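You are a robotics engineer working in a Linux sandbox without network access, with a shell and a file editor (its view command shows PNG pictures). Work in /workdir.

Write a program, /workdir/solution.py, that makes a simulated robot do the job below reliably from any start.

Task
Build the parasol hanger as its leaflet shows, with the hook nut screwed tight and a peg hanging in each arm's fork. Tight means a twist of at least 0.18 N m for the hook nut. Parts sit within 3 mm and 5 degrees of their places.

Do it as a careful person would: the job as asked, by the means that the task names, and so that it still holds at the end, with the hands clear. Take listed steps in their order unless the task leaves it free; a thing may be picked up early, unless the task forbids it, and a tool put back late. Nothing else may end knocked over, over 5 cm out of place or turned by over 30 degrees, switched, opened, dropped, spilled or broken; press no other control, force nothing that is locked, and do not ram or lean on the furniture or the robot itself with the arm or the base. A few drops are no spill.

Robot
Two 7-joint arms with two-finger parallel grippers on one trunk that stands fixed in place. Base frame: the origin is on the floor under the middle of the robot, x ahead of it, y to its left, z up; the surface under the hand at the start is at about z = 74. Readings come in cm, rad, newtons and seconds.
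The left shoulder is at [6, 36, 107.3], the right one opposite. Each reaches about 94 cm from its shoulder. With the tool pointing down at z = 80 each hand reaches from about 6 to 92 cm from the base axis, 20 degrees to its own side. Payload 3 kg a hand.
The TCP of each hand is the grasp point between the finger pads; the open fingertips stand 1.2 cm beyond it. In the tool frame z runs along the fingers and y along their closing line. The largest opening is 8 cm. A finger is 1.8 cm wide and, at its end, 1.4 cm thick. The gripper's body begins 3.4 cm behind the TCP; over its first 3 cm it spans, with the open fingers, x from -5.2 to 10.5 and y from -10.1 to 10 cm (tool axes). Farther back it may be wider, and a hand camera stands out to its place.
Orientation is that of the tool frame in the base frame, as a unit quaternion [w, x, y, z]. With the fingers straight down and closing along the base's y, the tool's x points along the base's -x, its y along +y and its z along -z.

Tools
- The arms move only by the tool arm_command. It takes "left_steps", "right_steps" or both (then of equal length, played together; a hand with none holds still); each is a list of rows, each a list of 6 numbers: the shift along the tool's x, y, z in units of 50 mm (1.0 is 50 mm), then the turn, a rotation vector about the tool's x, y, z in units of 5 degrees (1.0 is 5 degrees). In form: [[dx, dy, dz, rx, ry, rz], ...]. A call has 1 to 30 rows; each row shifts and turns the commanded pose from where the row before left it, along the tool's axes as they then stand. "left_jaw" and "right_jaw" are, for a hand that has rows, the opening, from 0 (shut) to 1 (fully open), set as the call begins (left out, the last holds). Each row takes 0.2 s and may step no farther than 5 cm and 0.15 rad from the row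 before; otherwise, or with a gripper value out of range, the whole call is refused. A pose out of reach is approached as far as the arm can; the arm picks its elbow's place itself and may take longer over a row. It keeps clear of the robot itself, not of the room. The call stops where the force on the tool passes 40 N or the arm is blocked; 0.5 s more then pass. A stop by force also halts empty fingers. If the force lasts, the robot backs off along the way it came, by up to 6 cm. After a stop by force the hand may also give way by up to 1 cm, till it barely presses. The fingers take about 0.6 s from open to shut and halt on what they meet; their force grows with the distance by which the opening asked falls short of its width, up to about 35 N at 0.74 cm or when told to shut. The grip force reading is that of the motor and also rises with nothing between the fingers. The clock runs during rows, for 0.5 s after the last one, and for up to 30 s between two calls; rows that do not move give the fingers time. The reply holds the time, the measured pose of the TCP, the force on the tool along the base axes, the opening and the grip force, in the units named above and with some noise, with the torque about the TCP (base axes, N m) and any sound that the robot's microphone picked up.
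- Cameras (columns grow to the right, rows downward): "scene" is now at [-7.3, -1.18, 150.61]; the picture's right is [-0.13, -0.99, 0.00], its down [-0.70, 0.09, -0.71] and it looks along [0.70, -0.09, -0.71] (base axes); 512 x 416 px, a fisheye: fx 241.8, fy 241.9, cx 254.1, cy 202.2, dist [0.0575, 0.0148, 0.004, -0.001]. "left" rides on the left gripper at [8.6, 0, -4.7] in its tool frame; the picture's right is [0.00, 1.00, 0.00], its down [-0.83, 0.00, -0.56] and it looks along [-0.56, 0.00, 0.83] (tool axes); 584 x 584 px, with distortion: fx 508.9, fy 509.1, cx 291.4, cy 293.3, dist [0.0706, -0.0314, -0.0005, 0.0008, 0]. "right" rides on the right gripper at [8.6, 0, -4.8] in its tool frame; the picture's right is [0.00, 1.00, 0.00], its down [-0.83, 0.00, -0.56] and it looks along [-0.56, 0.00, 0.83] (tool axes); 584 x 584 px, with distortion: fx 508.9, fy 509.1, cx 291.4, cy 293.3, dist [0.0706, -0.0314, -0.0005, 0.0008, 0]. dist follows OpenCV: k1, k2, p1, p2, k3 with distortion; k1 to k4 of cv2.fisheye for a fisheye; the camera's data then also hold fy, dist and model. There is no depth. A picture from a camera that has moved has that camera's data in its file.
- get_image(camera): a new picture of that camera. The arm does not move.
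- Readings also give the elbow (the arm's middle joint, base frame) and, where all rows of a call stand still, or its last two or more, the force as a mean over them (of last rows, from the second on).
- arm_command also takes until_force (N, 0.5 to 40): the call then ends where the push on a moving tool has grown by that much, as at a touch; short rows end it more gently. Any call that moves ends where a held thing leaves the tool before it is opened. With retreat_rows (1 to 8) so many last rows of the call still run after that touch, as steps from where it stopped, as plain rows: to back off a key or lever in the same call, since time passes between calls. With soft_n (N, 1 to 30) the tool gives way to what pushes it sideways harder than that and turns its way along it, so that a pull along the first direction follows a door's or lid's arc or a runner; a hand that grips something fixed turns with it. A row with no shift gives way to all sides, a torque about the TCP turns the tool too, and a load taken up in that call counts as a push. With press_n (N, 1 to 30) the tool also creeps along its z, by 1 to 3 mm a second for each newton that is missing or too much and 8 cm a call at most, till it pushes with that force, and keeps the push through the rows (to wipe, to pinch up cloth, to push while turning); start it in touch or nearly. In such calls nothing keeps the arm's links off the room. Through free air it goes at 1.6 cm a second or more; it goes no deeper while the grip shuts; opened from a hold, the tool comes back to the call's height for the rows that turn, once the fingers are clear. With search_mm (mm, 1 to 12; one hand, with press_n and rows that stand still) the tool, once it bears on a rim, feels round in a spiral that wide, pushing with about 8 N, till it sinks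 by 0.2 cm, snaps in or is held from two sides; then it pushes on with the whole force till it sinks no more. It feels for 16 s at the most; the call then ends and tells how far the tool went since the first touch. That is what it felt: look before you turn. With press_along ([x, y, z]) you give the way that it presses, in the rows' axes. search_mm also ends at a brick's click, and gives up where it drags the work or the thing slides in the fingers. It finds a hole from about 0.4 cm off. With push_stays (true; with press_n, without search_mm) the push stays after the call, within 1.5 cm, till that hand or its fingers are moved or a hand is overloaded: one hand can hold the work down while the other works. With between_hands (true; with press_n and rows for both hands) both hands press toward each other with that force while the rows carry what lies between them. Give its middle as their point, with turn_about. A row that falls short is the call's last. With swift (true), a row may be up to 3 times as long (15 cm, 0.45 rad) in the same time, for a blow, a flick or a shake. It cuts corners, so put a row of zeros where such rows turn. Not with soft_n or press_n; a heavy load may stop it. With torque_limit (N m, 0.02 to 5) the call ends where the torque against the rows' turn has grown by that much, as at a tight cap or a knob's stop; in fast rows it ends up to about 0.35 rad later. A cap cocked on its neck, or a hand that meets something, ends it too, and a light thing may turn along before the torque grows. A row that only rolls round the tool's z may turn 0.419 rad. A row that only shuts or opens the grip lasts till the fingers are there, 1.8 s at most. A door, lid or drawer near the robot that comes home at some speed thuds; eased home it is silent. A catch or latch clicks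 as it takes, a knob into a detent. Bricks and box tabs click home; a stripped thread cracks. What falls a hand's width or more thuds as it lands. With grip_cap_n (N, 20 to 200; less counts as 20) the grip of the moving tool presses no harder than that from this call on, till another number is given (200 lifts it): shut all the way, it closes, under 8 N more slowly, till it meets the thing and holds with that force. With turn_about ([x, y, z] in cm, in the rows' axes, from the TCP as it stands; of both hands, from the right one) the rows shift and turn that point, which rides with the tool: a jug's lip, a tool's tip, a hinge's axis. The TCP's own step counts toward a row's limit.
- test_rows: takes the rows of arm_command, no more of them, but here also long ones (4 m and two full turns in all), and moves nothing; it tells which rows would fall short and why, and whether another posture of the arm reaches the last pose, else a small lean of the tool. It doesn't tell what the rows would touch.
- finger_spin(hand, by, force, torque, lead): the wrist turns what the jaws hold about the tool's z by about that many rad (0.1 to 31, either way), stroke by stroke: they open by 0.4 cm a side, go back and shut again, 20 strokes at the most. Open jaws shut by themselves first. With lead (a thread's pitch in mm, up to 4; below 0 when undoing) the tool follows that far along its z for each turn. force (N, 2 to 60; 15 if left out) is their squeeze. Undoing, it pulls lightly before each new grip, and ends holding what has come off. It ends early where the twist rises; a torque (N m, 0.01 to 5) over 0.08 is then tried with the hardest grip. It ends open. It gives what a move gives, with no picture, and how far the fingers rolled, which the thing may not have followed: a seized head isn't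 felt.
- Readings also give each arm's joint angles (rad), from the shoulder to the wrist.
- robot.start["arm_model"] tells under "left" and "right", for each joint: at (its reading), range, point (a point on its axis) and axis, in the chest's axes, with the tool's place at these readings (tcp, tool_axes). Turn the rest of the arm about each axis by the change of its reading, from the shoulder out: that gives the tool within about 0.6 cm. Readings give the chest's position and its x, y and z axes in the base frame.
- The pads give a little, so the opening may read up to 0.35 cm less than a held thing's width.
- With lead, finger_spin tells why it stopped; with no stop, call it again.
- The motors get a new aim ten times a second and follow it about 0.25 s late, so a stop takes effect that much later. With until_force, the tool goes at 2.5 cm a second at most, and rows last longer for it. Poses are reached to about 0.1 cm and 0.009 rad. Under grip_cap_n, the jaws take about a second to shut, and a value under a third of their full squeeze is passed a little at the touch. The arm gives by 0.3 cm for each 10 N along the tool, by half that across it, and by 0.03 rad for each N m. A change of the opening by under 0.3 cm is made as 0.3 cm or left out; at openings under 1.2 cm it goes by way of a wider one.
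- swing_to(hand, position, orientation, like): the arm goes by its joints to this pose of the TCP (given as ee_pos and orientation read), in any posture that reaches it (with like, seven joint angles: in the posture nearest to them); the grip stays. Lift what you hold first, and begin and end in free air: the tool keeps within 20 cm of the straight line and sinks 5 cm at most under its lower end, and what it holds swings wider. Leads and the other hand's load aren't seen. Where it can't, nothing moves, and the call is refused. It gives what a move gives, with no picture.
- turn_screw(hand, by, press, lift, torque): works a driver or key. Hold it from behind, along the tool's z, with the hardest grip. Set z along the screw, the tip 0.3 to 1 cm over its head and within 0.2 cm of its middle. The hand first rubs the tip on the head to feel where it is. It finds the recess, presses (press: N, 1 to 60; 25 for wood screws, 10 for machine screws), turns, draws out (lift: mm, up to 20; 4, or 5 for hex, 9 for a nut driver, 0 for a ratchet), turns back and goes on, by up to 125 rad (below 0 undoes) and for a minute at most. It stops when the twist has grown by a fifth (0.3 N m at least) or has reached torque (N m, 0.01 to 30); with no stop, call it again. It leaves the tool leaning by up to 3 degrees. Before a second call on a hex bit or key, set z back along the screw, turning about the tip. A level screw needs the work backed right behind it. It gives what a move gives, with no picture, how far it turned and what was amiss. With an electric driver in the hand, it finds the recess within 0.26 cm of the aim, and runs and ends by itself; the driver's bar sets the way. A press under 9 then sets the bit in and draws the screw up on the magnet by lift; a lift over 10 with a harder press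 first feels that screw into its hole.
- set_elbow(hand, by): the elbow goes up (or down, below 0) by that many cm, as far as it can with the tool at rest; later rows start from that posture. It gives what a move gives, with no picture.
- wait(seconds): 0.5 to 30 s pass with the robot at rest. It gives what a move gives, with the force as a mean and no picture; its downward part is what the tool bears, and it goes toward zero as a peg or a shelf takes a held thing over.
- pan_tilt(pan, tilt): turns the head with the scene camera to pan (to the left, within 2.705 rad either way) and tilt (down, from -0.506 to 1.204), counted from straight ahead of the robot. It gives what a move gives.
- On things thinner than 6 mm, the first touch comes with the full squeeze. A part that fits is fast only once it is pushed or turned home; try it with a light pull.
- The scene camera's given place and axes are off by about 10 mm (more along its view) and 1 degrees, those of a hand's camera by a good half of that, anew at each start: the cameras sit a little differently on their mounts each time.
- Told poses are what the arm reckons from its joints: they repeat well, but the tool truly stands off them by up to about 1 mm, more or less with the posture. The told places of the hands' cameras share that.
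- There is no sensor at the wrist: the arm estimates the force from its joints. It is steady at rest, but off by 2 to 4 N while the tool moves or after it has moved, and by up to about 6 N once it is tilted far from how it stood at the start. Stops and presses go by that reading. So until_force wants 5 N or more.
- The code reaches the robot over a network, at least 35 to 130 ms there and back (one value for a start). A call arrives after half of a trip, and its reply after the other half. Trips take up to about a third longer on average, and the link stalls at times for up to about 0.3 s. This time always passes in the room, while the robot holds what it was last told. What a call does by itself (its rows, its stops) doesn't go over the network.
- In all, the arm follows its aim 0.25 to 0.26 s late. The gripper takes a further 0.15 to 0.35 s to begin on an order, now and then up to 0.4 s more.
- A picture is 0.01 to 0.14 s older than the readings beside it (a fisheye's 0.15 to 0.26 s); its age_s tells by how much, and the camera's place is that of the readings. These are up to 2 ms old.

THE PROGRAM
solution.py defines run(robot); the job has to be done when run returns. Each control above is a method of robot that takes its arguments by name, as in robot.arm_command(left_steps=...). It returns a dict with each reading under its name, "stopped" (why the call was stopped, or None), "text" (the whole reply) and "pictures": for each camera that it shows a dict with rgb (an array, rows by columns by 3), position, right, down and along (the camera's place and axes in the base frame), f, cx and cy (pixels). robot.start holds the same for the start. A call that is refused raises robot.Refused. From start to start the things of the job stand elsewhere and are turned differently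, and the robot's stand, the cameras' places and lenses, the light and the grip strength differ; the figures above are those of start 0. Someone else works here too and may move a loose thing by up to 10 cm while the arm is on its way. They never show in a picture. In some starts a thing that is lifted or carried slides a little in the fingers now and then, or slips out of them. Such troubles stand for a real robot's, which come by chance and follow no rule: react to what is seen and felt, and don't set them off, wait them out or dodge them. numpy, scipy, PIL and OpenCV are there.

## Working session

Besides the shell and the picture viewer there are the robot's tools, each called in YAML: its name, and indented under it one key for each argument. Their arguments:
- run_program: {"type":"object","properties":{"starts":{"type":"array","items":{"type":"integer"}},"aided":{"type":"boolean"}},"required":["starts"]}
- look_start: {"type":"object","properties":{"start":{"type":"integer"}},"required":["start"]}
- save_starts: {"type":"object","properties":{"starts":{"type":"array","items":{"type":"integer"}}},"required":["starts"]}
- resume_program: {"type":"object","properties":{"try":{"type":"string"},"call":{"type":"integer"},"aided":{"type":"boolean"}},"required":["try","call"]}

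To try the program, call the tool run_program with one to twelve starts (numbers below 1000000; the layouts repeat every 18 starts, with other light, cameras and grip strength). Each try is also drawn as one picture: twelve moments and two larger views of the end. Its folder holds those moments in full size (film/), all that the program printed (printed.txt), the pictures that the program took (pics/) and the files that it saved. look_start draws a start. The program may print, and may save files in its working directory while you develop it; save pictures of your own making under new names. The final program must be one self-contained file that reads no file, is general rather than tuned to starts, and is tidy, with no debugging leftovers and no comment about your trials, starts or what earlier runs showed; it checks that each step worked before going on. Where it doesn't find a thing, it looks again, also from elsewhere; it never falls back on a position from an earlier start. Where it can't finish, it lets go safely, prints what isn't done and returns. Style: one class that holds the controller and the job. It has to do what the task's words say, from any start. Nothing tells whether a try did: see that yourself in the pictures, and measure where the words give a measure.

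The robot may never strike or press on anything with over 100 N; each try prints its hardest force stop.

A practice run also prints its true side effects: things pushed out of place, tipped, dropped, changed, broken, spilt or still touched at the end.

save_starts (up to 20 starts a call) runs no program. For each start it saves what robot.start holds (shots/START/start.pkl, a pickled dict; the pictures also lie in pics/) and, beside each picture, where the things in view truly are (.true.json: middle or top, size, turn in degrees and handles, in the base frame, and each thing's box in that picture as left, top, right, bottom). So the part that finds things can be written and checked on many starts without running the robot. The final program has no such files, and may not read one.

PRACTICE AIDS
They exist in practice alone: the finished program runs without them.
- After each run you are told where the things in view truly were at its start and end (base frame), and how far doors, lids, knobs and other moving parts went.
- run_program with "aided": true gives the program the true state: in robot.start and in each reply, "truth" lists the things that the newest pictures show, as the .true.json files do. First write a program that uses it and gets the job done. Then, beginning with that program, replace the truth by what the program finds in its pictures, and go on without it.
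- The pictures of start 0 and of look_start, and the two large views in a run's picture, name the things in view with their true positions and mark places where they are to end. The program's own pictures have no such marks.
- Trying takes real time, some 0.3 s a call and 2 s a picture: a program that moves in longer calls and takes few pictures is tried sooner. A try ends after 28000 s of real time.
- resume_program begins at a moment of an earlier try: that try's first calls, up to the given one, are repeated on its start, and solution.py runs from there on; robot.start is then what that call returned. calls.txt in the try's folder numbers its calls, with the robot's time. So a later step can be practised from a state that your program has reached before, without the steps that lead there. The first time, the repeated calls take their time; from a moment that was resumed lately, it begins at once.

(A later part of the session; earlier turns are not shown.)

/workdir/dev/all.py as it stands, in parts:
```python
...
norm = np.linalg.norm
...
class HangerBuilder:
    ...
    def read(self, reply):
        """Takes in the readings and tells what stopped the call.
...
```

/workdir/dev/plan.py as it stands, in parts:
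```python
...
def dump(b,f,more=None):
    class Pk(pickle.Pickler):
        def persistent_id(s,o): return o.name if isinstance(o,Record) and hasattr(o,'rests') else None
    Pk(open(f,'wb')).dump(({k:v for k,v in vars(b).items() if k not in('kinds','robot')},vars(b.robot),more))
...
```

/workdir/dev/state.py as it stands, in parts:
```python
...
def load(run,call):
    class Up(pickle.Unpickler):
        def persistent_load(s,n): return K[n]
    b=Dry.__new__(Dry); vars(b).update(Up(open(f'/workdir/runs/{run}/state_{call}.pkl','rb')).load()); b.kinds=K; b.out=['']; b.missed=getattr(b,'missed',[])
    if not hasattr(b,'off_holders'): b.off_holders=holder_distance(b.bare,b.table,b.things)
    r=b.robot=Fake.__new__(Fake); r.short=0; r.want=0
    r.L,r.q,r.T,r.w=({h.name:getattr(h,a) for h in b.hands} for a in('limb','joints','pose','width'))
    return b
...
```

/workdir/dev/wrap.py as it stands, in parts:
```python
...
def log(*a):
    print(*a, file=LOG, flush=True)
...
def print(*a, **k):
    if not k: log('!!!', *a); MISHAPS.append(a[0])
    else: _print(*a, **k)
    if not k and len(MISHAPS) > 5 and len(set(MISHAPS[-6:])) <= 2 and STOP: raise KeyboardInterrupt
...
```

```bash
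cd /workdir; python - <<'E'
import glob,re,collections,numpy as np
D=collections.defaultdict(list)
for f in sorted(glob.glob('runs/02[4569]_start*/log.txt')):
    L=open(f).read().split('\n')
    for i,l in enumerate(L):
        if l.startswith(' = misplacement') and L[i-2].startswith('> confirm'):
            k=l.split()[2].split('[')[0]; v=[float(x) for x in l.split('-> ')[1].split()[:3]]
            D[k].append(v)
            if max(v[:2])>=(0.3 if k=='peg' else 0.45) or v[2]>=5 and k!='nut': print(f[5:-8],k,v)
for k,v in D.items():
    v=np.array(v); print(k,len(v),v.mean(0).round(2),v.std(0).round(2),v.min(0),v.max(0))
print(np.sort(np.array(D['nut'])[:,1]))
E
cat src/38_kinds.py; grep -c "> feel" runs/029_*/log.txt
```

```text
024_start39 peg [0.07, -0.13, 18.0]
024_start42 arm [0.21, 0.1, 5.8]
024_start44 peg [0.12, -0.13, 18.9]
025_start56 peg [0.07, -0.14, 20.7]
025_start63 arm [0.54, -0.02, 0.8]
025_start63 peg [0.09, -0.15, 10.1]
025_start67 arm [0.5, -0.15, 0.2]
025_start67 nut [0.09, 0.64, 11.2]
025_start68 arm [0.55, 0.0, 1.2]
029_start81 nut [0.14, 0.65, 9.0]
029_start92 nut [0.61, 0.63, 8.4]
029_start97 peg [0.1, -0.16, 18.6]
post 31 [0.04 0.01 0.23] [0.02 0.01 0.11] [ 0.   -0.01  0.1 ] [0.09 0.05 0.6 ]
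hub 31 [0.07 0.18 1.15] [0.03 0.06 0.37] [0.01 0.09 0.6 ] [0.14 0.4  2.4 ]
arm 250 [0.14 0.21 2.39] [0.06 0.07 0.72] [ 0.01 -0.15  0.2 ] [0.55 0.4  5.8 ]
disc 29 [ 0.11 -0.16  1.39] [0.05 0.06 0.84] [ 0.02 -0.26  0.2 ] [ 0.26 -0.02  3.7 ]
nut 31 [0.14 0.36 5.92] [0.09 0.1  2.2 ] [0.06 0.24 2.1 ] [ 0.61  0.65 11.2 ]
peg 228 [ 0.12 -0.1   1.33] [0.06 0.08 2.55] [ 0.01 -0.39  0.1 ] [ 0.24  0.04 20.7 ]
[0.24 0.27 0.27 0.28 0.29 0.3  0.31 0.31 0.31 0.31 0.32 0.32 0.32 0.32
 0.33 0.33 0.33 0.34 0.34 0.34 0.35 0.36 0.36 0.37 0.37 0.38 0.39 0.42
 0.63 0.64 0.65]
# ---------------------------------------------------------------- what is known of each kind of thing

LEANS = (0, 12, 24, 36)    # degrees about the closing line; above 0 the camera rises
SKEWS = list(product((0, -15, 15, -30, 30), (0, -8, 8, -15, 15, -22, 22), (0,)))
ASIDES = list(product((0, -15, 15), (0, -8, 8), (-1, 1)))


def level(step, period=360):
    return [turn(Z, angle)[:3, 0] for angle in range(0, period, step)]


def grips(tips, approach, closings, width, leans=LEANS, cost=0.0):
    """Ways to hold a part, as tool poses in its frame; tips is where the fingertips end.

    entry is the pose in which the fingers shut, and pose the one in which they then hold the part.
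    """
    result = []
    for closing, lean in product(closings, leans):
        sin, cos = np.sin(np.radians(abs(lean))), np.cos(np.radians(lean))
        dip = max(0.9 * sin + 1.2 * cos, 1.35 * sin + 0.7 * cos)
        pose = frame(tips, np.column_stack([np.cross(closing, approach), closing, approach])) @ shift(z=-dip) @ turn(Y, lean)
        result.append(Record(pose=pose, entry=pose, width=width, opening=min(width + 1.8, 8), cost=cost + (lean / 20) ** 2))
    return result


def handle(point, closings, width, depth, gap=0.8, short=0.0, cost=0.5):
    """A place to lift a part by: the fingertips go that deep past the point, with that gap on either side.

    In a narrow place the part itself may stop them that much short.
    """
    return Record(point=point, closings=np.vstack([closings, np.negative(closings)]), width=width, depth=depth, gap=gap, short=short,
                  cost=cost)


def carrying_grips(thing, skews=SKEWS[:1]):
    """Ways to lift a thing by its handles from above, however it lies.

    A skew is a yaw and a roll (degrees) of the closing line off the handle's own, and a side to
    which the wide open hand stands off. The fingers then turn or slide the thing as they shut,
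    which lets the wide hand into tight places.
    """
    up, skin, result = thing.pose[2, :3], thing.kind.model.skin, []
    floor = min(thing.kind.model.corners @ up)
    for place in thing.kind.handles:
        slopes = np.abs(place.closings @ up)
        for closing, (yaw, roll, side) in product(place.closings[slopes < min(slopes.min() + 0.02, 0.4)], skews):
            line = apply(turn(up, yaw) @ turn(unit(np.cross(up, closing)), roll), closing)
            nearest = place.closings[(place.closings @ line).argmax()]
            mismatch = angle_between(line, nearest)
            least = min(place.width + 2 * place.gap + mismatch / 20, 8)
            opening = 8 if side else least
            depth = min(place.depth, place.point @ up - floor - 0.2 - (least / 2 + 1.4) * abs(line @ up))
            approach = unit(line * (line @ up) - up)
            for grip in grips(place.point + depth * approach, approach, [line], place.width, (0, 12, 24, 36, 48), place.cost + mismatch / 5):
                grip.pose = turn(unit(np.cross(line, nearest)), mismatch, place.point) @ grip.entry
                sweep = [(grip.entry @ shift(y=side * (span - least) / 2), span) for span in np.linspace(least, opening, 1 + 4 * abs(side))]
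                grip.entry, grip.opening = sweep[-1]
                if depth > 0.1 and all(hand_room(apply(inv(tool), skin + place.short * approach), span) > 0 for tool, span in sweep):
                    result.append(grip)
    return result


def make_kinds():
    """For each kind: its model, how it lies, how it is held, and its seats in the parent part.

    A seat's way lists the offsets from it through which the part comes. At the first, the part's
    nose is caught in the parent. At the last, or that far aside where the part would hide its seat,
    the camera measures the part against its parent.
    """
    def kind(name, count, model, rests, lean=2, proof=0.42, fallen=(), twins=(), spins=(), nose=(0, 0, 0), push=0.1, aside=0, **more):
        return name, Record(name=name, count=count, model=model, colour=model.tint or "pale", proof=proof,
                            rests=[rest(model, *way) for way in rests], fallen=[rest(model, *way) for way in fallen],
                            spread=(1, 1, 0.5, lean, lean, 10), twins=twins, spins=spins, nose=nose, push=push, aside=aside, **more)

    def turned(seat, step):
        return [seat @ turn(Z, angle) for angle in range(0, 360, step)]

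    def above(*heights):
        return [shift(z=height) for height in heights]

    upright = np.eye(4)
    post, peg, nut = post_model(), peg_model(), nut_model()
    return dict([
        kind("leaflet", 1, leaflet_model(), []),
        kind("foot", 1, foot_model(), [(upright, 15, 90, [lathe((8, 0.9))])], 0.3),
        kind("arm", 8, arm_model(), [(turn(X, roll), 6) for roll in (0, 94, -94)], 6, 0.36, [(turn(X, 180), 6)],
             grips=grips((4, 0, 0.95), -Z, [Y], 0.6) + grips((6, 0, 0.95), -Z, [Y], 0.6, cost=1),
             handles=[handle((x, 0, 1.45), [Y], 0.6, 0.5) for x in (2.2, 4.5, 7, 9.3)]
             + [handle((0.3, 0, 1.45), [Y], 1.03, 0.5), handle((12, 0, 1.85), [Y], 1.58, 0.9, cost=3)]
             + [handle((x, 0, 1.02), [Z], 1.96, 1) for x in (2, 5.5, 8.6)],
             twins=[turn(X, 180, (0, 0, 1.02))], parent="hub", push=0.05,
             way=[shift(z=1.1), shift(0.1, 0, 2.35), shift(0.1, 0, 3.4)],
             seats=[[turn(Z, angle) @ shift(1.5, 0, 0.32)] for angle in range(0, 360, 45)]),
        kind("nut", 1, nut, [(turn(X, 99.3) @ turn(Z, -8),), (turn(X, 99.3) @ turn(Z, 188),), (upright, 30, 360, nut.pieces[:1])],
             6, 0.33, grips=grips((0, 0, 5.45), -Z, [Y, -Y], 0.66, [0]),
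             handles=[handle((0, 0, 0.85), level(3, 180), 3, 1), handle((0, 0, 6.5), [Y], 0.66, 1.1)]
             + [handle((0, 0, 5.14), [turn(Y, angle)[:3, 0]], 3.8, 1) for angle in range(-45, 46, 15)]
             + [handle((0, y, 1), [Z], 2, 0.35, cost=2) for y in (1, -1)]
             + [handle((0, 0, 6.68), [Z], 0.75, 0.3, 0.25, 0.5, 5)],
             twins=[turn(Z, 180)], spins=range(15, 360, 15), parent="disc", way=above(0.5, 1.5, 4), seats=[turned(shift(z=0.88), 30)]),
        kind("peg", 8, peg, [(upright, 30, 180, peg.pieces[:1])], 3, 0.3, [(turn(X, 90),), (turn(Y, 86),)],
             grips=grips((0, 0, 6.5), -Z, level(30), 1.5, (0, 20, 40, 55)),
             handles=[handle((0, 0, 1.3), [X], 1.48, 1), handle((0, 0, 1.3), [Y], 1.2, 1)],
             twins=[turn(Z, angle) for angle in (45, 90, 135)], parent="arm", nose=(0, 0, 6), push=-0.1, aside=3,
             way=[shift(z=0.65), shift(3, 0, 0.65), shift(3, 0, 7.5)], seats=[turned(shift(12.72, 0, -4.35), 180)]),
        kind("disc", 1, disc_model(), [(upright, 1, 1)], proof=0.5,
             grips=grips((0, 0, 0.25), -Z, level(30), 5.8), handles=[handle((0, 0, 0.44), level(10, 180), 5.8, 0.3)],
             parent="hub", way=above(1.1, 2.35, 5.5), seats=[turned(shift(z=2.4), 45)]),
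        kind("hub", 1, hub_model(), [(upright, 15, 90, [lathe((2.8, 2))]), (turn(X, 180), 15, 90, [lathe((2.9, 0))])],
             grips=grips((0, 0, 0.55), -Z, level(45), 5.42), handles=[handle((0, 0, 1.3), level(15, 180), 5.7, 0.7)],
             twins=[turn(Z, 45)] + turned(turn(X, 180, (0, 0, 1.2)), 45)[:2],
             parent="post", way=above(1.3, 4.8, 7.5), seats=[turned(shift(z=13.8), 90)]),
        kind("post", 1, post, [(upright, 30, 90, post.pieces[:1])], 1, fallen=[(turn(X, 86), 6)],
             grips=grips((0, 0, 13.95), -Z, level(90), 1.4), handles=[handle((0, 0, 7), [X, Y], 1.4, 1)],
             twins=[turn(Z, 45)], parent="foot", way=above(2.9, 4.35, 6), seats=[turned(shift(z=1.15), 90)]),
    ])
runs/029_start106/log.txt:0
runs/029_start72/log.txt:0
runs/029_start81/log.txt:1
runs/029_start82/log.txt:0
runs/029_start84/log.txt:0
runs/029_start92/log.txt:1
runs/029_start93/log.txt:1
runs/029_start97/log.txt:0
```

```bash
cd /workdir; for r in 025_start67 029_start81; do awk '/^> tighten/{c++} c==1' runs/$r/log.txt | grep -v "pic\|wait" | head -14 | cut -c1-200; done; grep -h "torque_limit" runs/02[4569]*/log.txt | sed 's/.* w [0-9.]* *//; s/[0-9]\+//g; s/left\|right/X/' | cut -c1-100 | sort | uniq -c | sort -rn
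```

```text
> tighten right
   #759 1422.6 arm_c r 3 {'until_force': 7} [70.89, -8.85, 99.79] F [1.1, 1.9, 9.0] Tz -0.1 w 0.65   
   #760 1430.4 arm_c r 30 {'torque_limit': 0.45} [70.62, -8.96, 99.7] F [-0.2, 2.7, 10.3] Tz 0.1 w 0.65   
   #761 1432.2 arm_c r 1 {'right_jaw': 0.65} [70.61, -8.98, 99.7] F [-0.4, 3.0, -2.2] Tz 0.11 w 5.22   
   #762 1438.8 arm_c r 30  [70.76, -8.99, 98.89] F [0.1, 3.4, -0.2] Tz 0.07 w 5.22   
   #763 1440.4 arm_c r 1 {'right_jaw': 0.0} [70.72, -9.0, 98.82] F [2.1, 2.4, 0.4] Tz -0.02 w 0.65   
   #764 1447.0 arm_c r 30 {'torque_limit': 0.45} [70.72, -8.97, 98.77] F [4.0, 0.7, -0.9] Tz 0.13 w 0.65   
   #765 1448.5 arm_c r 1 {'right_jaw': 0.65} [70.75, -8.97, 98.72] F [1.5, 0.6, 0.1] Tz 0.15 w 5.19   
   #766 1450.1 arm_c r 5  [70.69, -8.96, 98.71] F [0.4, -0.4, -1.7] Tz 0.02 w 5.19   
   #767 1451.9 arm_c r 1 {'right_jaw': 0.0} [70.68, -8.95, 98.71] F [0.3, -0.2, -1.5] Tz 0.06 w 0.65   
   #768 1453.5 arm_c r 5 {'torque_limit': 0.45} [70.66, -9.03, 98.69] F [-0.5, 2.4, -1.4] Tz 0.15 w 0.65   
   #769 1455.1 arm_c r 1 {'right_jaw': 0.65} [70.7, -9.01, 98.69] F [0.0, 2.2, -1.7] Tz 0.1 w 5.17   
> release right [0.00 0.00 5.00|0.0 0.0 0.0]
   #770 1455.8 arm_c r 1 {'right_jaw': 0.65} [70.7, -9.0, 98.69] F [-0.1, 2.3, -1.7] Tz 0.07 w 5.17   
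> tighten right
   #615 1209.5 arm_c r 3 {'until_force': 7} [65.83, 5.93, 99.77] F [1.2, -0.1, 11.9] Tz -0.07 w 0.61   
   #616 1216.2 arm_c r 30 {'torque_limit': 0.45} [65.69, 5.9, 99.69] F [0.0, 0.5, 11.8] Tz -0.09 w 0.61   
   #617 1218.0 arm_c r 1 {'right_jaw': 0.65} [65.67, 5.88, 99.67] F [-0.3, -0.6, 0.2] Tz -0.08 w 5.2   
   #618 1224.7 arm_c r 30  [65.84, 5.85, 98.85] F [-0.4, -0.4, 0.2] Tz -0.03 w 5.2   
   #619 1226.0 arm_c r 1 {'right_jaw': 0.0} [65.86, 5.82, 98.87] F [-0.2, -0.8, 0.4] Tz -0.08 w 0.65   
   #620 1232.6 arm_c r 30 {'torque_limit': 0.45} [65.89, 5.81, 98.8] F [0.0, -0.2, 2.1] Tz 0.03 w 0.65   
   #621 1234.2 arm_c r 1 {'right_jaw': 0.65} [65.87, 5.77, 98.73] F [-0.4, -0.4, 0.2] Tz -0.01 w 5.13   
   #622 1235.8 arm_c r 5  [65.84, 5.82, 98.74] F [0.1, 0.1, -0.4] Tz -0.16 w 5.13   
   #623 1237.4 arm_c r 1 {'right_jaw': 0.0} [65.84, 5.81, 98.74] F [-0.6, 0.3, -0.2] Tz -0.11 w 0.61   
   #624 1239.0 arm_c r 5 {'torque_limit': 0.45} [65.85, 5.83, 98.72] F [-1.8, 0.4, 0.5] Tz -0.18 w 0.61   
   #625 1240.4 arm_c r 1 {'right_jaw': 0.65} [65.88, 5.81, 98.72] F [1.3, 1.1, 0.5] Tz -0.14 w 5.17   
> release right [0.00 0.00 5.00|0.0 0.0 0.0]
   #626 1241.2 arm_c r 1 {'right_jaw': 0.65} [65.88, 5.81, 98.73] F [1.3, 1.3, 0.3] Tz -0.14 w 5.17   
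    219 
     58 stopped in row  (X hand): the torque grew by the amount asked; the commanded pose is now the measure
      8 hardest press of base, trunk or arm so far:  N stops so far:  
```

```bash
cd /workdir; grep -A3 "^> confirm peg" runs/029_start82/log.txt | grep "measure\|mispl" | cut -c1-170; tail -24 runs/029_start82/log.txt | grep "peg\|arm" | cut -c1-70; n=$(grep -n "misplacement peg.* 18.6" runs/029_start97/log.txt | cut -d: -f1); sed -n "$((n-34)),$((n+26))p" runs/029_start97/log.txt | grep -v "pic\|wait" | cut -c1-170
```

```text
 = measure peg[46.65 6.50 85.19|0.1 0.0 178.1] -> fit[46.82 6.44 85.15|0.3 0.1 177.8] sup 0.69 n212 sd [0.04 0.01 0.06 0.18 0.27 0.91] 0.3s
 = misplacement peg[46.82 6.44 85.15|0.3 0.1 177.8] -> 0.16 -0.04 0.4 0.0s
 = measure peg[51.08 16.60 85.15|0.1 -0.1 133.5] -> fit[51.21 16.40 85.08|0.3 0.3 133.1] sup 0.64 n264 sd [0.04 0.02 0.07 0.18 0.27 0.65] 0.3s
 = misplacement peg[51.21 16.40 85.08|0.3 0.3 133.1] -> 0.19 -0.07 0.7 0.0s
 = measure peg[50.48 -3.88 85.07|-1.1 -0.5 43.1] -> fit[50.55 -3.70 84.99|-0.9 -0.4 43.6] sup 0.63 n216 sd [0.03 0.03 0.06 0.23 0.24 0.97] 0.3s
 = misplacement peg[50.55 -3.70 84.99|-0.9 -0.4 43.6] -> 0.20 -0.08 0.6 0.0s
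 = measure peg[75.40 5.59 85.45|-0.0 1.3 178.4] -> fit[75.38 5.61 85.28|-0.3 1.3 178.7] sup 0.58 n191 sd [0.03 0.01 0.08 0.22 0.29 1.15] 0.3s
 = misplacement peg[75.38 5.61 85.28|-0.3 1.3 178.7] -> 0.02 -0.17 0.3 0.0s
 = measure peg[71.42 -4.31 85.20|0.5 -0.9 -45.2] -> fit[71.37 -4.19 85.16|0.5 -0.2 -45.5] sup 0.61 n218 sd [0.03 0.04 0.08 0.26 0.25 0.88] 0.4s
 = misplacement peg[71.37 -4.19 85.16|0.5 -0.2 -45.5] -> 0.07 -0.03 0.8 0.0s
 = measure peg[61.08 -8.44 85.18|0.6 0.0 -90.2] -> fit[61.11 -8.31 85.16|0.4 0.1 -91.2] sup 0.61 n230 sd [0.01 0.04 0.06 0.29 0.18 0.96] 0.3s
 = misplacement peg[61.11 -8.31 85.16|0.4 0.1 -91.2] -> 0.14 -0.02 1.0 0.0s
 = measure peg[61.24 20.43 85.31|0.3 -0.4 89.4] -> fit[61.24 20.44 85.21|0.1 -0.3 88.7] sup 0.71 n186 sd [0.01 0.03 0.08 0.24 0.21 1.2 ] 0.2s
 = misplacement peg[61.24 20.44 85.21|0.1 -0.3 88.7] -> 0.03 -0.10 0.7 0.0s
 = measure peg[71.10 16.18 85.06|0.8 0.8 45.7] -> fit[71.21 16.24 84.97|-0.1 -0.3 44.3] sup 0.57 n181 sd [0.02 0.01 0.1  0.16 0.23 1.32] 0.2s
 = misplacement peg[71.21 16.24 84.97|-0.1 -0.3 44.3] -> 0.05 -0.09 2.0 0.0s
   arm[62.38 4.74 89.34|0.5 -0.9 -45.2] True False True
   arm[59.85 7.38 89.47|0.1 -0.1 133.5] True False True
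   arm[61.07 4.28 89.53|0.6 0.0 -90.2] True False True
   arm[59.36 6.09 89.54|0.1 0.0 178.1] True False True
   arm[62.30 7.08 89.58|0.8 0.8 45.7] True False True
   arm[62.59 5.94 89.52|0.0 -1.3 -1.6] True False True
   arm[61.13 7.68 89.57|0.3 -0.4 89.4] True False True
   arm[59.69 4.84 89.53|1.1 0.5 -136.9] True False True
   peg[46.82 6.44 85.15|0.3 0.1 177.8] True False True
   peg[51.21 16.40 85.08|0.3 0.3 133.1] True False True
   peg[50.55 -3.70 84.99|-0.9 -0.4 43.6] True False True
   peg[61.11 -8.31 85.16|0.4 0.1 -91.2] True False True
   peg[71.37 -4.19 85.16|0.5 -0.2 -45.5] True False True
   peg[75.38 5.61 85.28|-0.3 1.3 178.7] True False True
   peg[71.21 16.24 84.97|-0.1 -0.3 44.3] True False True
   peg[61.24 20.44 85.21|0.1 -0.3 88.7] True False True
> insert right (10)
   #904 1870.8 arm_c r 4  [77.2, -21.29, 102.65] F [2.1, -0.6, 2.0] Tz -0.21 w 1.38   
   #905 1872.4 swing r   [75.82, -14.54, 101.98] F [2.0, -0.4, 3.2] Tz -0.06 w 1.38   dq 0.01
   #906 1874.1 swing r   [74.11, -7.41, 102.23] F [1.3, -1.4, 2.8] Tz 0.11 w 1.38   dq 0.06
   #907 1875.7 swing r   [72.02, -0.08, 103.46] F [1.7, -2.8, 2.5] Tz -0.02 w 1.38   dq 0.04
   #908 1877.3 swing r   [69.34, 7.51, 105.55] F [1.7, -3.2, 0.0] Tz 0.06 w 1.38   dq 0.08
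   #909 1879.1 swing r   [65.64, 15.19, 108.62] F [1.6, -2.1, 1.6] Tz 0.23 w 1.38   dq 0.06
   #910 1880.0 arm_c r 2  [65.59, 15.17, 104.67] F [2.8, -1.7, 2.1] Tz 0.14 w 1.38   
   #911 1882.4 arm_c r 9 {'until_force': 10} [65.69, 15.17, 100.55] F [0.9, -1.5, 3.2] Tz 0.17 w 1.38   
 = measure_load peg[65.63 15.29 92.64|-0.4 0.9 -88.5] -> fit[65.82 15.35 92.57|-0.6 2.6 -89.6] sup 0.41 n273 sd [0.05 0.01 0.03 0.3  0.33 0.94] 2.4s
 = measure arm[65.91 2.54 89.40|0.4 -0.6 91.5] -> fit[66.17 2.60 89.46|-0.1 -0.1 90.1] sup 0.74 n105 sd [0.01 0.06 0.13 1.15 0.63 0.08] 0.2s
 = line_up right -> seat[66.16 15.33 85.14|0.1 0.1 -89.9] 4.0s
   #914 1888.6 arm_c r 9 {'until_force': 8} [66.12, 18.45, 100.53] F [0.0, -3.2, 1.6] Tz 0.03 w 1.38   
   #915 1892.8 arm_c r 18 {'until_force': 8} [66.1, 18.52, 93.74] F [1.9, -1.6, 2.2] Tz 0.26 w 1.38   
   #916 1895.0 arm_c r 8 {'until_force': 8} [66.03, 15.56, 93.73] F [3.1, -0.4, 1.9] Tz 0.3 w 1.38   
 = measure_load peg[66.05 15.39 85.73|-0.1 -0.1 -90.2] -> fit[66.23 15.25 85.67|0.0 -0.6 -90.6] sup 0.47 n234 sd [0.05 0.01 0.03 0.3  0.33 1.04] 2.0s
 = measure arm[66.17 2.60 89.46|-0.1 -0.1 90.1] -> fit[66.14 2.63 89.43|0.1 -0.2 89.9] sup 0.59 n133 sd [0.02 0.04 0.08 0.67 0.72 0.12] 0.2s
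 = misplacement peg[66.23 15.25 85.67|0.0 -0.6 -90.6] -> 0.06 0.54 1.0 0.0s
> push_home right
   #919 1899.1 arm_c r 1 {'until_force': 8} [66.14, 15.61, 93.78] F [2.0, -1.9, 1.2] Tz 0.19 w 1.35   
 = misplacement peg[66.13 15.45 85.75|-0.3 0.3 -90.1] -> 0.08 0.62 0.2 0.0s
   #920 1900.3 arm_c r 3 {'until_force': 8} [66.13, 15.61, 93.24] F [1.9, -0.9, 1.5] Tz 0.18 w 1.35   
> release right [0.00 0.00 5.00|0.0 0.0 0.0]
   #921 1901.4 arm_c r 1 {'right_jaw': 0.4125} [66.13, 15.69, 93.26] F [1.9, -1.0, 1.2] Tz 0.11 w 3.27   
   #922 1902.6 arm_c r 3  [66.08, 15.67, 98.22] F [2.8, 0.3, 1.9] Tz 0.15 w 3.27   
 = measure arm[66.14 2.63 89.43|0.1 -0.2 89.9] -> fit[66.14 2.68 89.43|0.2 -0.2 89.7] sup 0.67 n208 sd [0.02 0.06 0.08 0.82 0.9  0.1 ] 0.3s
> confirm peg[66.20 15.42 85.12|-0.2 0.2 -90.3] 
 = measure peg[66.20 15.42 85.12|-0.2 0.2 -90.3] -> fit[66.28 15.63 84.96|0.9 1.1 -71.7] sup 0.62 n195 sd [0.01 0.04 0.1  0.29 0.16 1.21] 0.3s
 = misplacement peg[66.28 15.63 84.96|0.9 1.1 -71.7] -> 0.10 -0.16 18.6 0.0s
CHECKPOINT 924
> settle peg[66.28 15.63 84.96|0.9 1.1 -71.7]
 = direct_plan (17) -> plan(peg[66.28 15.63 84.96|0.9 1.1 -71.7] left [0.00 0.00 7.70|180.0 0.0 180.0] cost 1.8 None) 0.3s
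   #926 1908.0 swing r   [68.81, -20.25, 112.37] F [2.2, -1.2, 2.1] Tz 0.0 w 3.27   dq 0.03
   #927 1909.9 swing r   [50.44, -41.98, 119.55] F [0.8, -1.2, 2.0] Tz 0.19 w 3.27   dq 0.01
   #928 1911.8 swing r   [27.96, -50.07, 115.97] F [2.3, -0.8, 1.8] Tz -0.01 w 3.27   dq 0.01
> grasp left peg[66.28 15.63 84.96|0.9 1.1 -71.7] grip[0.00 0.00 7.70|180.0 0.0 180.0] [0.00 0.00 7.00|0.0 0.0 0.0]
   #929 1913.5 arm_c l 1 {'left_jaw': 0.4125} [28.01, 49.99, 115.95] F [-1.7, -1.7, 0.4] Tz -0.25 w 3.32   
   #930 1915.6 swing l   [51.28, 41.37, 114.43] F [-0.9, -0.2, -0.8] Tz -0.14 w 3.32   dq 0.00
   #931 1917.6 swing l   [66.22, 15.43, 99.66] F [-0.4, -0.9, 2.5] Tz -0.12 w 3.32   dq 0.00
 = measure peg[66.28 15.63 84.96|0.9 1.1 -71.7] -> fit[66.02 15.76 84.97|1.3 1.0 -70.5] sup 0.72 n211 sd [0.02 0.04 0.09 0.29 0.2  0.9 ] 1.2s
   #934 1920.7 arm_c l 1  [65.87, 15.59, 96.94] F [-1.3, -1.5, 1.7] Tz -0.03 w 3.32   
   #935 1923.1 arm_c l 9 {'until_force': 8} [65.93, 15.62, 92.66] F [-1.5, -0.2, 1.2] Tz 0.06 w 3.32   
   #936 1924.3 arm_c l 1 {'left_jaw': 0.0} [65.93, 15.62, 92.66] F [-1.4, -0.1, 1.5] Tz 0.04 w 1.35   
> push_home left
   #937 1925.8 arm_c l 5 {'until_force': 8} [66.24, 15.44, 93.48] F [-1.1, -0.9, -1.2] Tz -0.3 w 1.35   
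 = misplacement peg[66.23 15.47 85.78|-0.1 0.2 -90.2] -> 0.05 0.66 0.2 0.0s
   #938 1927.0 arm_c l 3 {'until_force': 8} [66.25, 15.39, 92.96] F [-0.5, -1.7, -0.2] Tz 0.0 w 1.35   
> release left [0.00 0.00 5.00|0.0 0.0 0.0]
   #939 1928.0 arm_c l 1 {'left_jaw': 0.4125} [66.24, 15.39, 92.96] F [-0.6, -1.7, 0.0] Tz 0.01 w 3.24   
   #940 1929.1 arm_c l 3  [66.3, 15.47, 97.94] F [-2.4, -0.3, 0.3] Tz -0.16 w 3.24   
```

```bash
cd /workdir; export OMP_NUM_THREADS=1; cat > dev/pegyaw.py <<'E'
"""pegyaw.py RUN... : true yaw of each hanging peg against its radial direction, over time"""
import sys,pickle,numpy as np
for r in sys.argv[1:]:
    try: V=pickle.load(open(f'/workdir/runs/{r}/dump.pkl','rb'))['views']
    except Exception as e: print(r,'no dump'); continue
    H={}; ax=None
    for v in V:
        for t in v['truth'] or []:
            if 'post' in t['name'] or 'foot' in t['name']: ax=np.array(t['centre'][:2])
        for t in v['truth'] or []:
            if 'peg' in t['name'] and ax is not None and 88.4<t['centre'][2]<89.1:
                d=np.array(t['centre'][:2])-ax
                if 13.5<np.linalg.norm(d)<15:
                    a=np.degrees(np.arctan2(d[1],d[0])); k=[x for x in t if 'turn' in x or 'yaw' in x][0]
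                    H.setdefault(round(a/45)%8,[]).append((v['call'],round((t[k]-a+90)%180-90)))
    out=[]
    for k,h in sorted(H.items()):
        c=[h[0]]+[b for a,b in zip(h,h[1:]) if abs(a[1]-b[1])>2]
        out.append(str(h[-1][1]) if len(c)==1 else '('+' '.join('%d:%d'%x for x in c)+')')
    print(r,*out)
E
python - <<'E'
import pickle
V=pickle.load(open('/workdir/runs/029_start82/dump.pkl','rb'))['views']
print([t for t in V[-1]['truth'] if 'peg' in t['name']][:2])
E
python dev/pegyaw.py $(cd runs; ls -d 02[4569]_start*)
```

```text
[{'name': 'hanging peg', 'centre': [50.8, -3.7, 88.9], 'size': [2.1, 1.5, 7.6], 'yaw': -136.0, 'tilt': 0, 'foot_top_z': [85.1, 92.7]}, {'name': 'hanging peg', 'centre': [61.2, 20.3, 88.9], 'size': [2.1, 1.5, 7.6], 'yaw': -91.0, 'tilt': 0, 'foot_top_z': [85.0, 92.7]}]
024_start38
024_start39 -1 0 (848:19 866:2) 0 1 1 -1 -1
024_start40 0 0 1 -1 0 0 0
024_start42 0 0 0 1 0 0 -2
024_start43 -1 1 0 0 0 -1
024_start44 -1 -2 (614:28 632:1) -1 1 0
024_start46 1 1 1 1 0 0
024_start48 -1 -1 0 1 2 0 1 2
025_start55
025_start56 0 (1070:34 1093:-1) 0 0 1 0 0 -1
025_start59 1 1 0 0 -1 -1
025_start63 (929:11 943:1) 0 0 1 0 0 0 -1
025_start65 0 0 0 -1 0 -1 0
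025_start67 2 -1 1 0 0 1 1 0
025_start68 0 1 -2 0 0 -1
025_start69 0 -1 -1 -1 0 -1
026_start70 1 0 -1 0 -1 0 1
026_start73 -1 0 1 0 0
026_start74
026_start77 0 0 0 0 0 -1
026_start85 0 0 1 0 0 -1
026_start87 -1 0 0 1 -1 -1 -2
026_start88 0 0 -1 0 1 1 0 0
026_start91 -4 1 0 0 -1 0
029_start106
029_start72 0 1 -1 0 1 1
029_start81 -1 0 -1 0 -1 -1 0 0
029_start82 1 -1 0 1 0 0 -1 (780:-1 843:21)
029_start84 0 0 0 -1 -1 -1 0
029_start92 1 0 0 -1 0 1 1 1
029_start93 0 0 0 0 -1 -1 1 0
029_start97 1 (924:19 942:4) (864:1 942:-6) 1 1 1
```

```bash
cd /workdir; dev/lg 029_start82 779 845 140 | grep -v "measure\|misplacement\|CHECK" | sed 's/ F \[/ [/; s/ Tz.* w / w/' | head -70
```

```text
> confirm peg[71.42 -4.31 85.20|0.5 -0.9 -45.2] 
> add peg
 = direct_plan (91) -> plan(peg[75.34 -24.25 74.93|-0.4 -0.2 107.2] right [0.00 0.00 7.70|180.0 0.0 -0.0] cost 1.1 None) 0.5s
> grasp right peg[75.34 -24.25 74.93|-0.4 -0.2 107.2] grip[0.00 0.00 7.70|180.0 0.0 -0.0] [0.00 0.00 7.00|0.0 0.0 0.0]
 #782 1497.0 r 1 {'right_jaw': 0.4125} [71.06, -4.21, 98.07] [-2.2, -0.5, -0.6] w3.25 
 #783 1502.3 swing r [75.31, -24.29, 89.64] [-1.1, 0.6, -0.9] w3.25 dq 0.02
 #786 1505.3 r 1 [75.05, -24.33, 86.74] [-1.0, -0.6, -0.9] w3.25 
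 #787 1507.7 r 9 {'uf': 8} [75.07, -24.36, 82.56] [-1.2, 1.1, 0.1] w3.25 
 #788 1509.0 r 1 {'right_jaw': 0.0} [75.07, -24.36, 82.57] [-0.9, 1.2, 0.3] w1.36 
 #789 1510.6 r 5 [75.06, -24.35, 89.5] [-0.8, -0.6, -0.9] w1.36 
> insert right (6)
 #790 1511.6 r 1 [75.12, -24.43, 93.52] [-1.3, 0.9, -1.9] w1.36 
 #794 1518.0 swing r [60.99, -8.06, 104.67] [-1.4, -0.1, -1.4] w1.36 dq 0.00
 #795 1520.3 r 9 {'uf': 10} [60.96, -8.01, 100.61] [-1.7, 0.3, -0.8] w1.36 
 = line_up right -> seat[60.85 -8.36 85.14|0.4 0.3 -91.1] 3.2s
 #798 1526.7 r 9 {'uf': 8} [60.74, -11.39, 100.26] [-2.1, 0.3, -0.4] w1.36 
 #799 1530.8 r 18 {'uf': 8} [60.81, -11.37, 93.41] [-1.5, -1.2, 0.6] w1.36 
 #800 1533.0 r 8 {'uf': 8} [60.86, -8.4, 93.37] [-1.8, -1.0, -1.1] w1.36 
> push_home right
 #803 1537.7 r 1 {'uf': 8} [60.93, -8.31, 93.38] [-2.2, 0.4, -0.9] w1.36 
 #804 1538.9 r 3 {'uf': 8} [60.94, -8.32, 92.87] [-1.7, 0.6, 0.8] w1.36 
> release right [0.00 0.00 5.00|0.0 0.0 0.0]
 #805 1540.0 r 1 {'right_jaw': 0.4125} [60.95, -8.32, 92.85] [-1.4, 0.0, 0.3] w3.25 
 #806 1541.2 r 3 [60.92, -8.29, 97.85] [-1.4, -0.2, -2.0] w3.25 
> confirm peg[61.08 -8.44 85.18|0.6 0.0 -90.2] 
> add peg
 = direct_plan (68) -> plan(peg[69.77 -21.84 74.99|0.2 0.7 105.1] right [0.00 0.00 7.94|180.0 -20.0 -0.0] cost 3.7 None) 1.0s
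> grasp right peg[69.77 -21.84 74.99|0.2 0.7 105.1] grip[0.00 0.00 7.94|180.0 -20.0 -0.0] [0.00 0.00 7.00|0.0 0.0 0.0]
 #810 1546.5 r 1 {'right_jaw': 0.4125} [60.92, -8.29, 97.85] [-1.4, -0.3, -1.7] w3.25 
 #811 1550.4 swing r [69.77, -21.74, 89.94] [-0.6, -0.2, -0.5] w3.25 dq 0.02
 #814 1553.3 r 1 [69.63, -21.83, 87.02] [-2.3, -0.7, -1.6] w3.25 
 #815 1555.7 r 9 {'uf': 8} [69.65, -21.77, 82.82] [0.2, -1.1, 1.0] w3.25 
 #816 1556.8 r 1 {'right_jaw': 0.0} [69.66, -21.78, 82.81] [0.2, -1.1, 1.1] w1.36 
 #817 1558.4 r 5 [69.61, -21.87, 89.85] [-2.4, -0.9, -2.1] w1.36 
> insert right (4)
 #818 1560.0 r 2 [69.61, -21.93, 93.91] [-0.5, -1.6, -2.3] w1.36 
 #820 1563.6 swing r [61.39, 14.1, 118.4] [0.4, -1.7, -3.3] w1.36 dq 0.08
 #821 1565.3 r 6 [61.46, 19.08, 104.28] [-2.7, -2.9, -0.1] w1.36 
 #822 1567.5 r 8 {'uf': 10} [61.43, 20.36, 100.43] [-1.0, -0.1, 0.2] w1.36 
 = line_up right -> seat[61.40 20.29 85.23|0.1 0.4 88.7] 3.3s
 #825 1573.4 r 8 {'uf': 8} [61.44, 23.42, 100.72] [-0.6, -2.0, -0.8] w1.36 
 #826 1577.5 r 18 {'uf': 8} [61.39, 23.36, 93.93] [-0.6, -0.2, 1.3] w1.36 
 #827 1579.7 r 8 {'uf': 8} [61.31, 20.35, 93.94] [-1.3, -2.4, -0.3] w1.36 
> push_home right
 #830 1583.7 r 1 {'uf': 8} [61.25, 20.32, 93.9] [-1.5, -0.7, 0.6] w1.36 
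 #831 1584.9 r 3 {'uf': 8} [61.11, 20.32, 93.36] [-1.1, -0.1, -0.1] w1.36 
> release right [0.00 0.00 5.00|0.0 0.0 0.0]
 #832 1586.1 r 1 {'right_jaw': 0.4125} [61.14, 20.31, 93.36] [-0.8, 0.3, 0.5] w3.25 
 #833 1587.2 r 3 [61.16, 20.29, 98.32] [-1.5, -0.1, -1.5] w3.25 
> confirm peg[61.24 20.43 85.31|0.3 -0.4 89.4] 
> add peg
 = direct_plan (31) -> plan(peg[73.61 -20.34 74.87|1.8 -0.5 108.7] right [0.00 0.00 8.00|180.0 -40.0 -30.0] cost 6.5 None) 1.0s
> grasp right peg[73.61 -20.34 74.87|1.8 -0.5 108.7] grip[0.00 0.00 8.00|180.0 -40.0 -30.0] [0.00 0.00 7.00|0.0 0.0 0.0]
 #837 1592.0 r 1 {'right_jaw': 0.4125} [61.16, 20.31, 98.33] [-1.5, 0.0, -1.5] w3.25 
 #838 1593.3 r 3 [60.96, 17.54, 105.9] [-0.1, 0.4, -0.7] w3.25 
 #840 1597.4 swing r [73.47, -22.89, 92.94] [-0.2, -1.6, 0.5] w3.25 dq 0.00
 #841 1599.5 r 8 {'uf': 10} [73.86, -20.35, 89.88] [-0.3, -4.0, 1.5] w3.25 
 #844 1602.4 r 1 [73.75, -20.45, 87.02] [-1.3, -2.8, 0.5] w3.25 
 #845 1604.8 r 9 {'uf': 8} [73.79, -20.42, 82.87] [-0.4, -2.5, 1.8] w3.25 
```

```bash
cd /workdir; cat src/30_vision.py; sed -n 1,114p src/35_search.py | grep -n "def " ; cat dev/mfits.py | head -40
```

```text
# ---------------------------------------------------------------- pictures

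PAD_CORNER = (1.31, 0.78, 0.665)    # the outer corner of a pad's dark side face, from the TCP of the shut hand


def make_view(picture, camera, hidden=()):
    """A picture ready for measuring; camera is its pose and hidden lists (model, pose) before it."""
    rgb = cv2.GaussianBlur(picture["rgb"].astype(np.float32), (0, 0), 0.7)
    red, green, blue = cv2.split(rgb)
    total = red + green + blue + 30
    grain = np.median(np.abs(green - cv2.GaussianBlur(green, (0, 0), 1.5))[::3, ::3])
    tints = {"blue": np.clip((np.minimum(blue, 1.4 * green) - red) / total / 0.1 - 0.3, 0, 1),
             "pink": np.clip((red + blue - 2 * green) / total / 0.1 - 0.9, 0, 1) * (red > blue)}
    tints["pale"] = (np.clip(1.3 - (red - blue) / total / 0.16, 0, 1) * np.clip(total / 40 - 3.2, 0, 1)
                     * (1 - tints["blue"]) * (1 - tints["pink"]))
    return Record(rgb=rgb, tints=tints, faint=1.2 + 5 * grain, camera=camera, hidden=list(hidden),
                  lens=np.array([[picture["f"], 0, picture["cx"]], [0, picture["fy"], picture["cy"]], [0, 0, 1]]),
                  dist=np.asarray(picture["dist"], float), size=np.array(rgb.shape[1::-1]))


def project(view, points):
    """The pixels of points and their depths along the view."""
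    local = apply(inv(view.camera), points)
    x, y = np.clip(local[:, :2] / np.maximum(local[:, 2:], 1e-3), -1.2, 1.2).T
    k1, k2, p1, p2, k3 = view.dist
    r2 = x * x + y * y
    gain = 1 + r2 * (k1 + r2 * (k2 + r2 * k3))
    bent = np.column_stack([x * gain + 2 * p1 * x * y + p2 * (r2 + 2 * x * x),
                            y * gain + 2 * p2 * x * y + p1 * (r2 + 2 * y * y)])
    return bent * view.lens.diagonal()[:2] + view.lens[:2, 2], local[:, 2]


def sight_lines(view, pixels):
    """The directions of pixels in the camera's own axes, scaled to a depth of 1."""
    flat = cv2.undistortPoints(np.asarray(pixels, float).reshape(-1, 1, 2), view.lens, view.dist)[:, 0]
    return np.column_stack([flat, np.ones(len(flat))])


def on_plane(view, pixels, height):
    """Where the sight lines through pixels meet the level plane at that height."""
    rays = sight_lines(view, pixels) @ view.camera[:3, :3].T
    return view.camera[:3, 3] + rays * (height - view.camera[2, 3]) / np.minimum(rays[:, 2:], -1e-3)


def in_picture(view, pixels, depths, border=4):
    return (depths > 1) & np.all((pixels > border) & (pixels < view.size - 1 - border), axis=1)


def pick_values(image, pixels):
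    flat = np.asarray(pixels, np.float32).reshape(len(pixels), -1, 2)
    values = cv2.remap(image, flat[..., 0], flat[..., 1], cv2.INTER_LINEAR, borderMode=cv2.BORDER_REPLICATE)
    return values.reshape(np.shape(pixels)[:-1] + image.shape[2:])


def unhidden(view, points, others=()):
    """Which points no finger and none of the other (model, pose) pairs hides from the camera."""
    free = np.ones(len(points), bool)
    eye = view.camera[:3, 3]
    for model, pose in [(m, view.camera @ p) for m, p in view.hidden] + list(others):
        back = inv(pose)
        way, middle = unit(points - eye), apply(pose, model.middle) - eye
        near = np.flatnonzero(free & (norm(np.cross(way, middle), axis=1) < model.radius))
        if len(near):
            free[near] = first_hit(model, apply(back, eye), apply(back, points[near])) > 0.998
    return free


def outline(view, model, pose, others=(), spacing=3.0):
    """The points on a model's edges that a view shows, or None if there are hardly any."""
    eye = apply(inv(pose), view.camera[:3, 3])
    sight = unit(eye - model.point)
    face1, face2 = np.sum(sight * model.n1, axis=1), np.sum(sight * model.n2, axis=1)
    index = np.flatnonzero((face1 * face2 < 0) | (model.sharp & (face1 > 0) & (face2 > 0)))
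    points = apply(pose, model.point[index])
    pixels, depths = project(view, points)
    along = project(view, apply(pose, model.point[index] + 0.01 * model.tangent[index]))[0] - pixels
    keep = np.flatnonzero(in_picture(view, pixels, depths) & (norm(along, axis=1) * depths > 1.0))
    keep = keep[first_hit(model, eye, model.point[index[keep]]) > 0.998]
    cells = np.floor(pixels[keep] / spacing) @ (1, 4096)
    keep = keep[np.unique(cells, return_index=True)[1]]
    keep = keep[unhidden(view, points[keep], others)]
    if len(keep) < 6:
        return None
    index, pixels, depths = index[keep], pixels[keep], depths[keep]
    normal = unit(along[keep] @ [[0, 1], [-1, 0]])
    bulge = project(view, apply(pose, model.point[index] + 0.01 * (model.n1 + model.n2)[index]))[0] - pixels
    normal *= np.where(np.sum(bulge * normal, axis=1) < 0, -1, 1)[:, None]
    beside = points[keep] + (normal @ view.camera[:3, :2].T) * depths[:, None] * 3 / view.lens[0, 0]
    rim = np.isinf(first_hit(model, eye, apply(inv(pose), beside)))
    return Record(point=model.point[index], pixel=pixels, normal=normal, rim=rim)


def edge_peaks(view, line, reach, tint):
    """Offsets along each outline point's normal at which the picture has an edge, and their merits."""
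    steps = np.arange(-reach - 2, reach + 2.1, 0.5)
    grid = line.pixel[:, None] + steps[:, None] * line.normal[:, None]
    side = line.normal[:, None] @ [[0, 1], [-1, 0]]
    strips = np.stack([pick_values(view.rgb, grid + k * side) for k in (-2, -0.7, 0.7, 2)])
    slopes = strips[:, :, 2:] - strips[:, :, :-2]
    mean = slopes.mean(axis=0)
    strength = norm(mean, axis=-1)
    before, here, after = strength[:, 2:-4], strength[:, 3:-3], strength[:, 4:-2]
    offsets = steps[4:-4] + 0.25 * np.clip((after - before) / np.maximum(2 * here - before - after, 1e-6), -1, 1)
    aligned = np.clip(1.5 - 1.5 * norm(slopes - mean, axis=-1).mean(axis=0)[:, 3:-3] / (here + 1e-6), 0, 1)
    merit = ((here >= before) & (here > after)) * aligned * here ** 2 / (here ** 2 + (2 * view.faint) ** 2)
    if tint:
        colour = pick_values(view.tints[tint], grid)
        inside, outside = colour[:, :-8], colour[:, 8:]
        merit *= 0.05 + 0.95 * np.where(line.rim[:, None], inside * (1 - 0.7 * outside), np.maximum(inside, outside))
    return offsets, merit


def fit(views, model, guess, spread, others=(), reach=10, axes=None, pivot=None, spacing=3.0):
    """Lays a model onto the edges in views.

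    spread holds how far the guess may be off: three shifts (cm) of the pivot and three turns
    (degrees), along axes (the base's if left out). Returns the pose, the share of the outline that
    the pictures support, the number of outline points, a merit made of both by which to rank fits,
    and the covariance in the terms of spread.
    """
    axes = np.eye(3) if axes is None else axes[:3, :3]
    centre = apply(guess, model.middle if pivot is None else pivot)
    prior = np.diag(1 / np.r_[spread[:3], np.radians(spread[3:])] ** 2)
    state, pose, normal_matrix = np.zeros(6), guess, prior
    widths = [w for w in (24, 14, 8, 4.5) if w < reach] + [2.5, 1.5]
    for width in [reach] + widths + [None]:
        seen = []
        for view in views:
            line = outline(view, model, pose, others, spacing * (1 if (width or 0) < 5 else 1.7))
            if line is not None:
                seen.append((view, line, *edge_peaks(view, line, max(width or 0, 2.5), model.tint)))
        if not seen:
            return Record(pose=guess, support=0.0, count=0, merit=-9.0, covariance=inv(prior))
        if width is None:
            break
        for _ in range(4):
            normal_matrix, gradient = prior.copy(), -prior @ state
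            for view, line, offsets, merit in seen:
                points = apply(pose, line.point)
                pixels, depths = project(view, points)
                at = np.sum((pixels - line.pixel) * line.normal, axis=1)[:, None]
                chance = merit * np.exp(-0.5 * ((offsets - at) / (0.45 * width)) ** 2)
                total = chance.sum(axis=1)
                error = np.sum(chance * (offsets - at), axis=1) / (total + 1e-9)
                weight = total / (total + 0.25) / max(1.0, 0.35 * width) ** 2 * min(1, 80 / len(total))
                flat = apply(inv(view.camera), points)[:, :2] / depths[:, None]
                pull = np.column_stack([line.normal, -np.sum(line.normal * flat, axis=1)])
                pull = pull @ view.camera[:3, :3].T * (view.lens[0, 0] / depths[:, None])
                jacobian = np.hstack([pull @ axes, np.cross(points - centre - axes @ state[:3], pull) @ axes])
                normal_matrix += jacobian.T @ (weight[:, None] * jacobian)
                gradient += jacobian.T @ (weight * error)
            state += np.linalg.solve(normal_matrix, gradient)
            pose = shift(*(axes @ state[:3])) @ twist(axes @ state[3:], centre) @ guess
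    hits = np.concatenate([(merit * (np.abs(offsets) < 1.1)).max(axis=1) for _, _, offsets, merit in seen])
    return Record(pose=pose, support=hits.mean(), count=len(hits), merit=(hits.mean() - 0.25) * np.sqrt(len(hits)),
                  covariance=inv(normal_matrix))


def best_of(results):
    return max(results, key=lambda result: result.merit)


def doubled(x, y):
    """Directions with their angles doubled, so that opposite ones agree and crossing ones cancel."""
    return np.stack([x * x - y * y, 2 * x * y], axis=-1)


def alignments(view, model, guess, others, reach):
    """The guess, shifted across a view by up to reach (cm) to where its outline runs along edges."""
    line = outline(view, model, guess, others, 8)
    if line is None:
        return []
    dx, dy = cv2.Sobel(view.rgb, -1, 1, 0) / 4, cv2.Sobel(view.rgb, -1, 0, 1) / 4
    edges = cv2.GaussianBlur(doubled(dx, dy).sum(axis=2), (0, 0), 1.5)
    edges /= cv2.GaussianBlur((dx * dx + dy * dy).sum(axis=2), (0, 0), 1.5)[..., None] + (2 * view.faint) ** 2
    if model.tint:
        edges *= cv2.dilate(view.tints[model.tint], np.ones((9, 9)))[..., None]
    scale = view.lens[0, 0] / np.mean(project(view, apply(guess, line.point))[1])
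    steps = np.arange(-reach * scale, reach * scale, 2)
    shifts = np.stack(np.meshgrid(steps, steps), axis=-1)
    score = sum(pick_values(edges, pixel + shifts) @ way for pixel, way in zip(line.pixel, doubled(*line.normal.T)))
    peaks = score == cv2.dilate(score, np.ones((7, 7)))
    return [shift(*(view.camera[:3, :2] @ offset / scale)) @ guess for offset in shifts[peaks][np.argsort(-score[peaks])[:3]]]


def finger_model(width):
    """The two fingers as the hand's camera sees them, in the tool's frame."""
    y = width / 2
    return solid(mirrored(np.vstack([box((-1.35, 1.35), (y, y + 1.3), (0.7,)), box((-1.35, 1.35), (y, y + 1.4), (-0.7,)),
                                     box((-0.9, 0.9), (y, y + 1.3), (1.1,))]), Y)
                 + mirrored(np.vstack([box((-1.35, 1.35), (y, y + 1.4), (-0.7,)), box((-1.35, 1.35), (y, y + 3), (-3.4,))]), Y))


def pad_offset(view, width):
    """Where the finger pads seem to be, for a view whose camera is given in the tool's frame."""
    x, y, z = PAD_CORNER
    model = solid(mirrored(box((x - 0.3, x), (width / 2, width / 2 + y), (z - 1.41, z)), Y))
    keep = np.all(np.abs(model.point + (0, 0, 2)) > (x - 0.01, width / 2 + 0.25, z + 0.75), axis=1)
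    for name in ("point", "tangent", "n1", "n2", "sharp"):
        setattr(model, name, getattr(model, name)[keep])
    grey = np.log(cv2.GaussianBlur(view.rgb.sum(axis=2), (0, 0), 2) + 30)
    offsets = np.mgrid[-1.8:1.81:0.1, -1.8:1.81:0.1, -3:3.01:0.2].reshape(3, -1).T @ view.camera[:3, :3].T
    contrast = np.zeros(len(offsets))
    for point, outward in zip(model.point[:24], unit((model.n1 + model.n2) * (0, 1, 1))):
        outside, inside = (pick_values(grey, project(view, point + step * outward + offsets)[0].reshape(37, -1, 2))
                           for step in (0.12, -0.12))
        contrast += np.clip(outside - inside, -1, 0.7).ravel()
    return fit([view], model, shift(*offsets[contrast.argmax()]), (0.3, 0.3, 0.3, 0.01, 0.01, 0.01), reach=8)


7:def rest(model, tilt, step=15, period=360, mark=None):
26:def plan_view(views, images, weights, height):
41:def open_ground(view, table, others):
48:def best_views(views, point, count):
54:def search(views, kind, rests, count, table, known):
95:def find_leaflet(views, model, table):
110:def overlap(model, pose, other):
"""mfits.py RUN:CALL[h|p]... : whole pictures with the fits drawn in"""
exec(open('/workdir/dev/util.py').read())
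import os; K=make_kinds(); ims=[]
for a in sys.argv[1:]:
    run,c=a.split(':'); run=run.replace('_','_start'); d=dump_of(run)
    for f in d['fits']:
        if str(f["call"])+("h" if f["held"] else "p")==c:
            v=view_from(d['views'][f['views'][0]]); m=K[f['kind']].model
            im=overlay(v,[(m,f['pose'])],margin=int(os.environ.get("M",150)),others=[(K[k].model,T) for k,T in f['others']],size=int(os.environ.get("S",400)))
            cv2.putText(im,'%s %s %.2f'%(a,f['kind'],f['support']),(5,20),0,.6,(0,255,255),2); ims.append(im)
sheet(ims,'/workdir/v/a.png',int(os.environ.get("C",4)))
```

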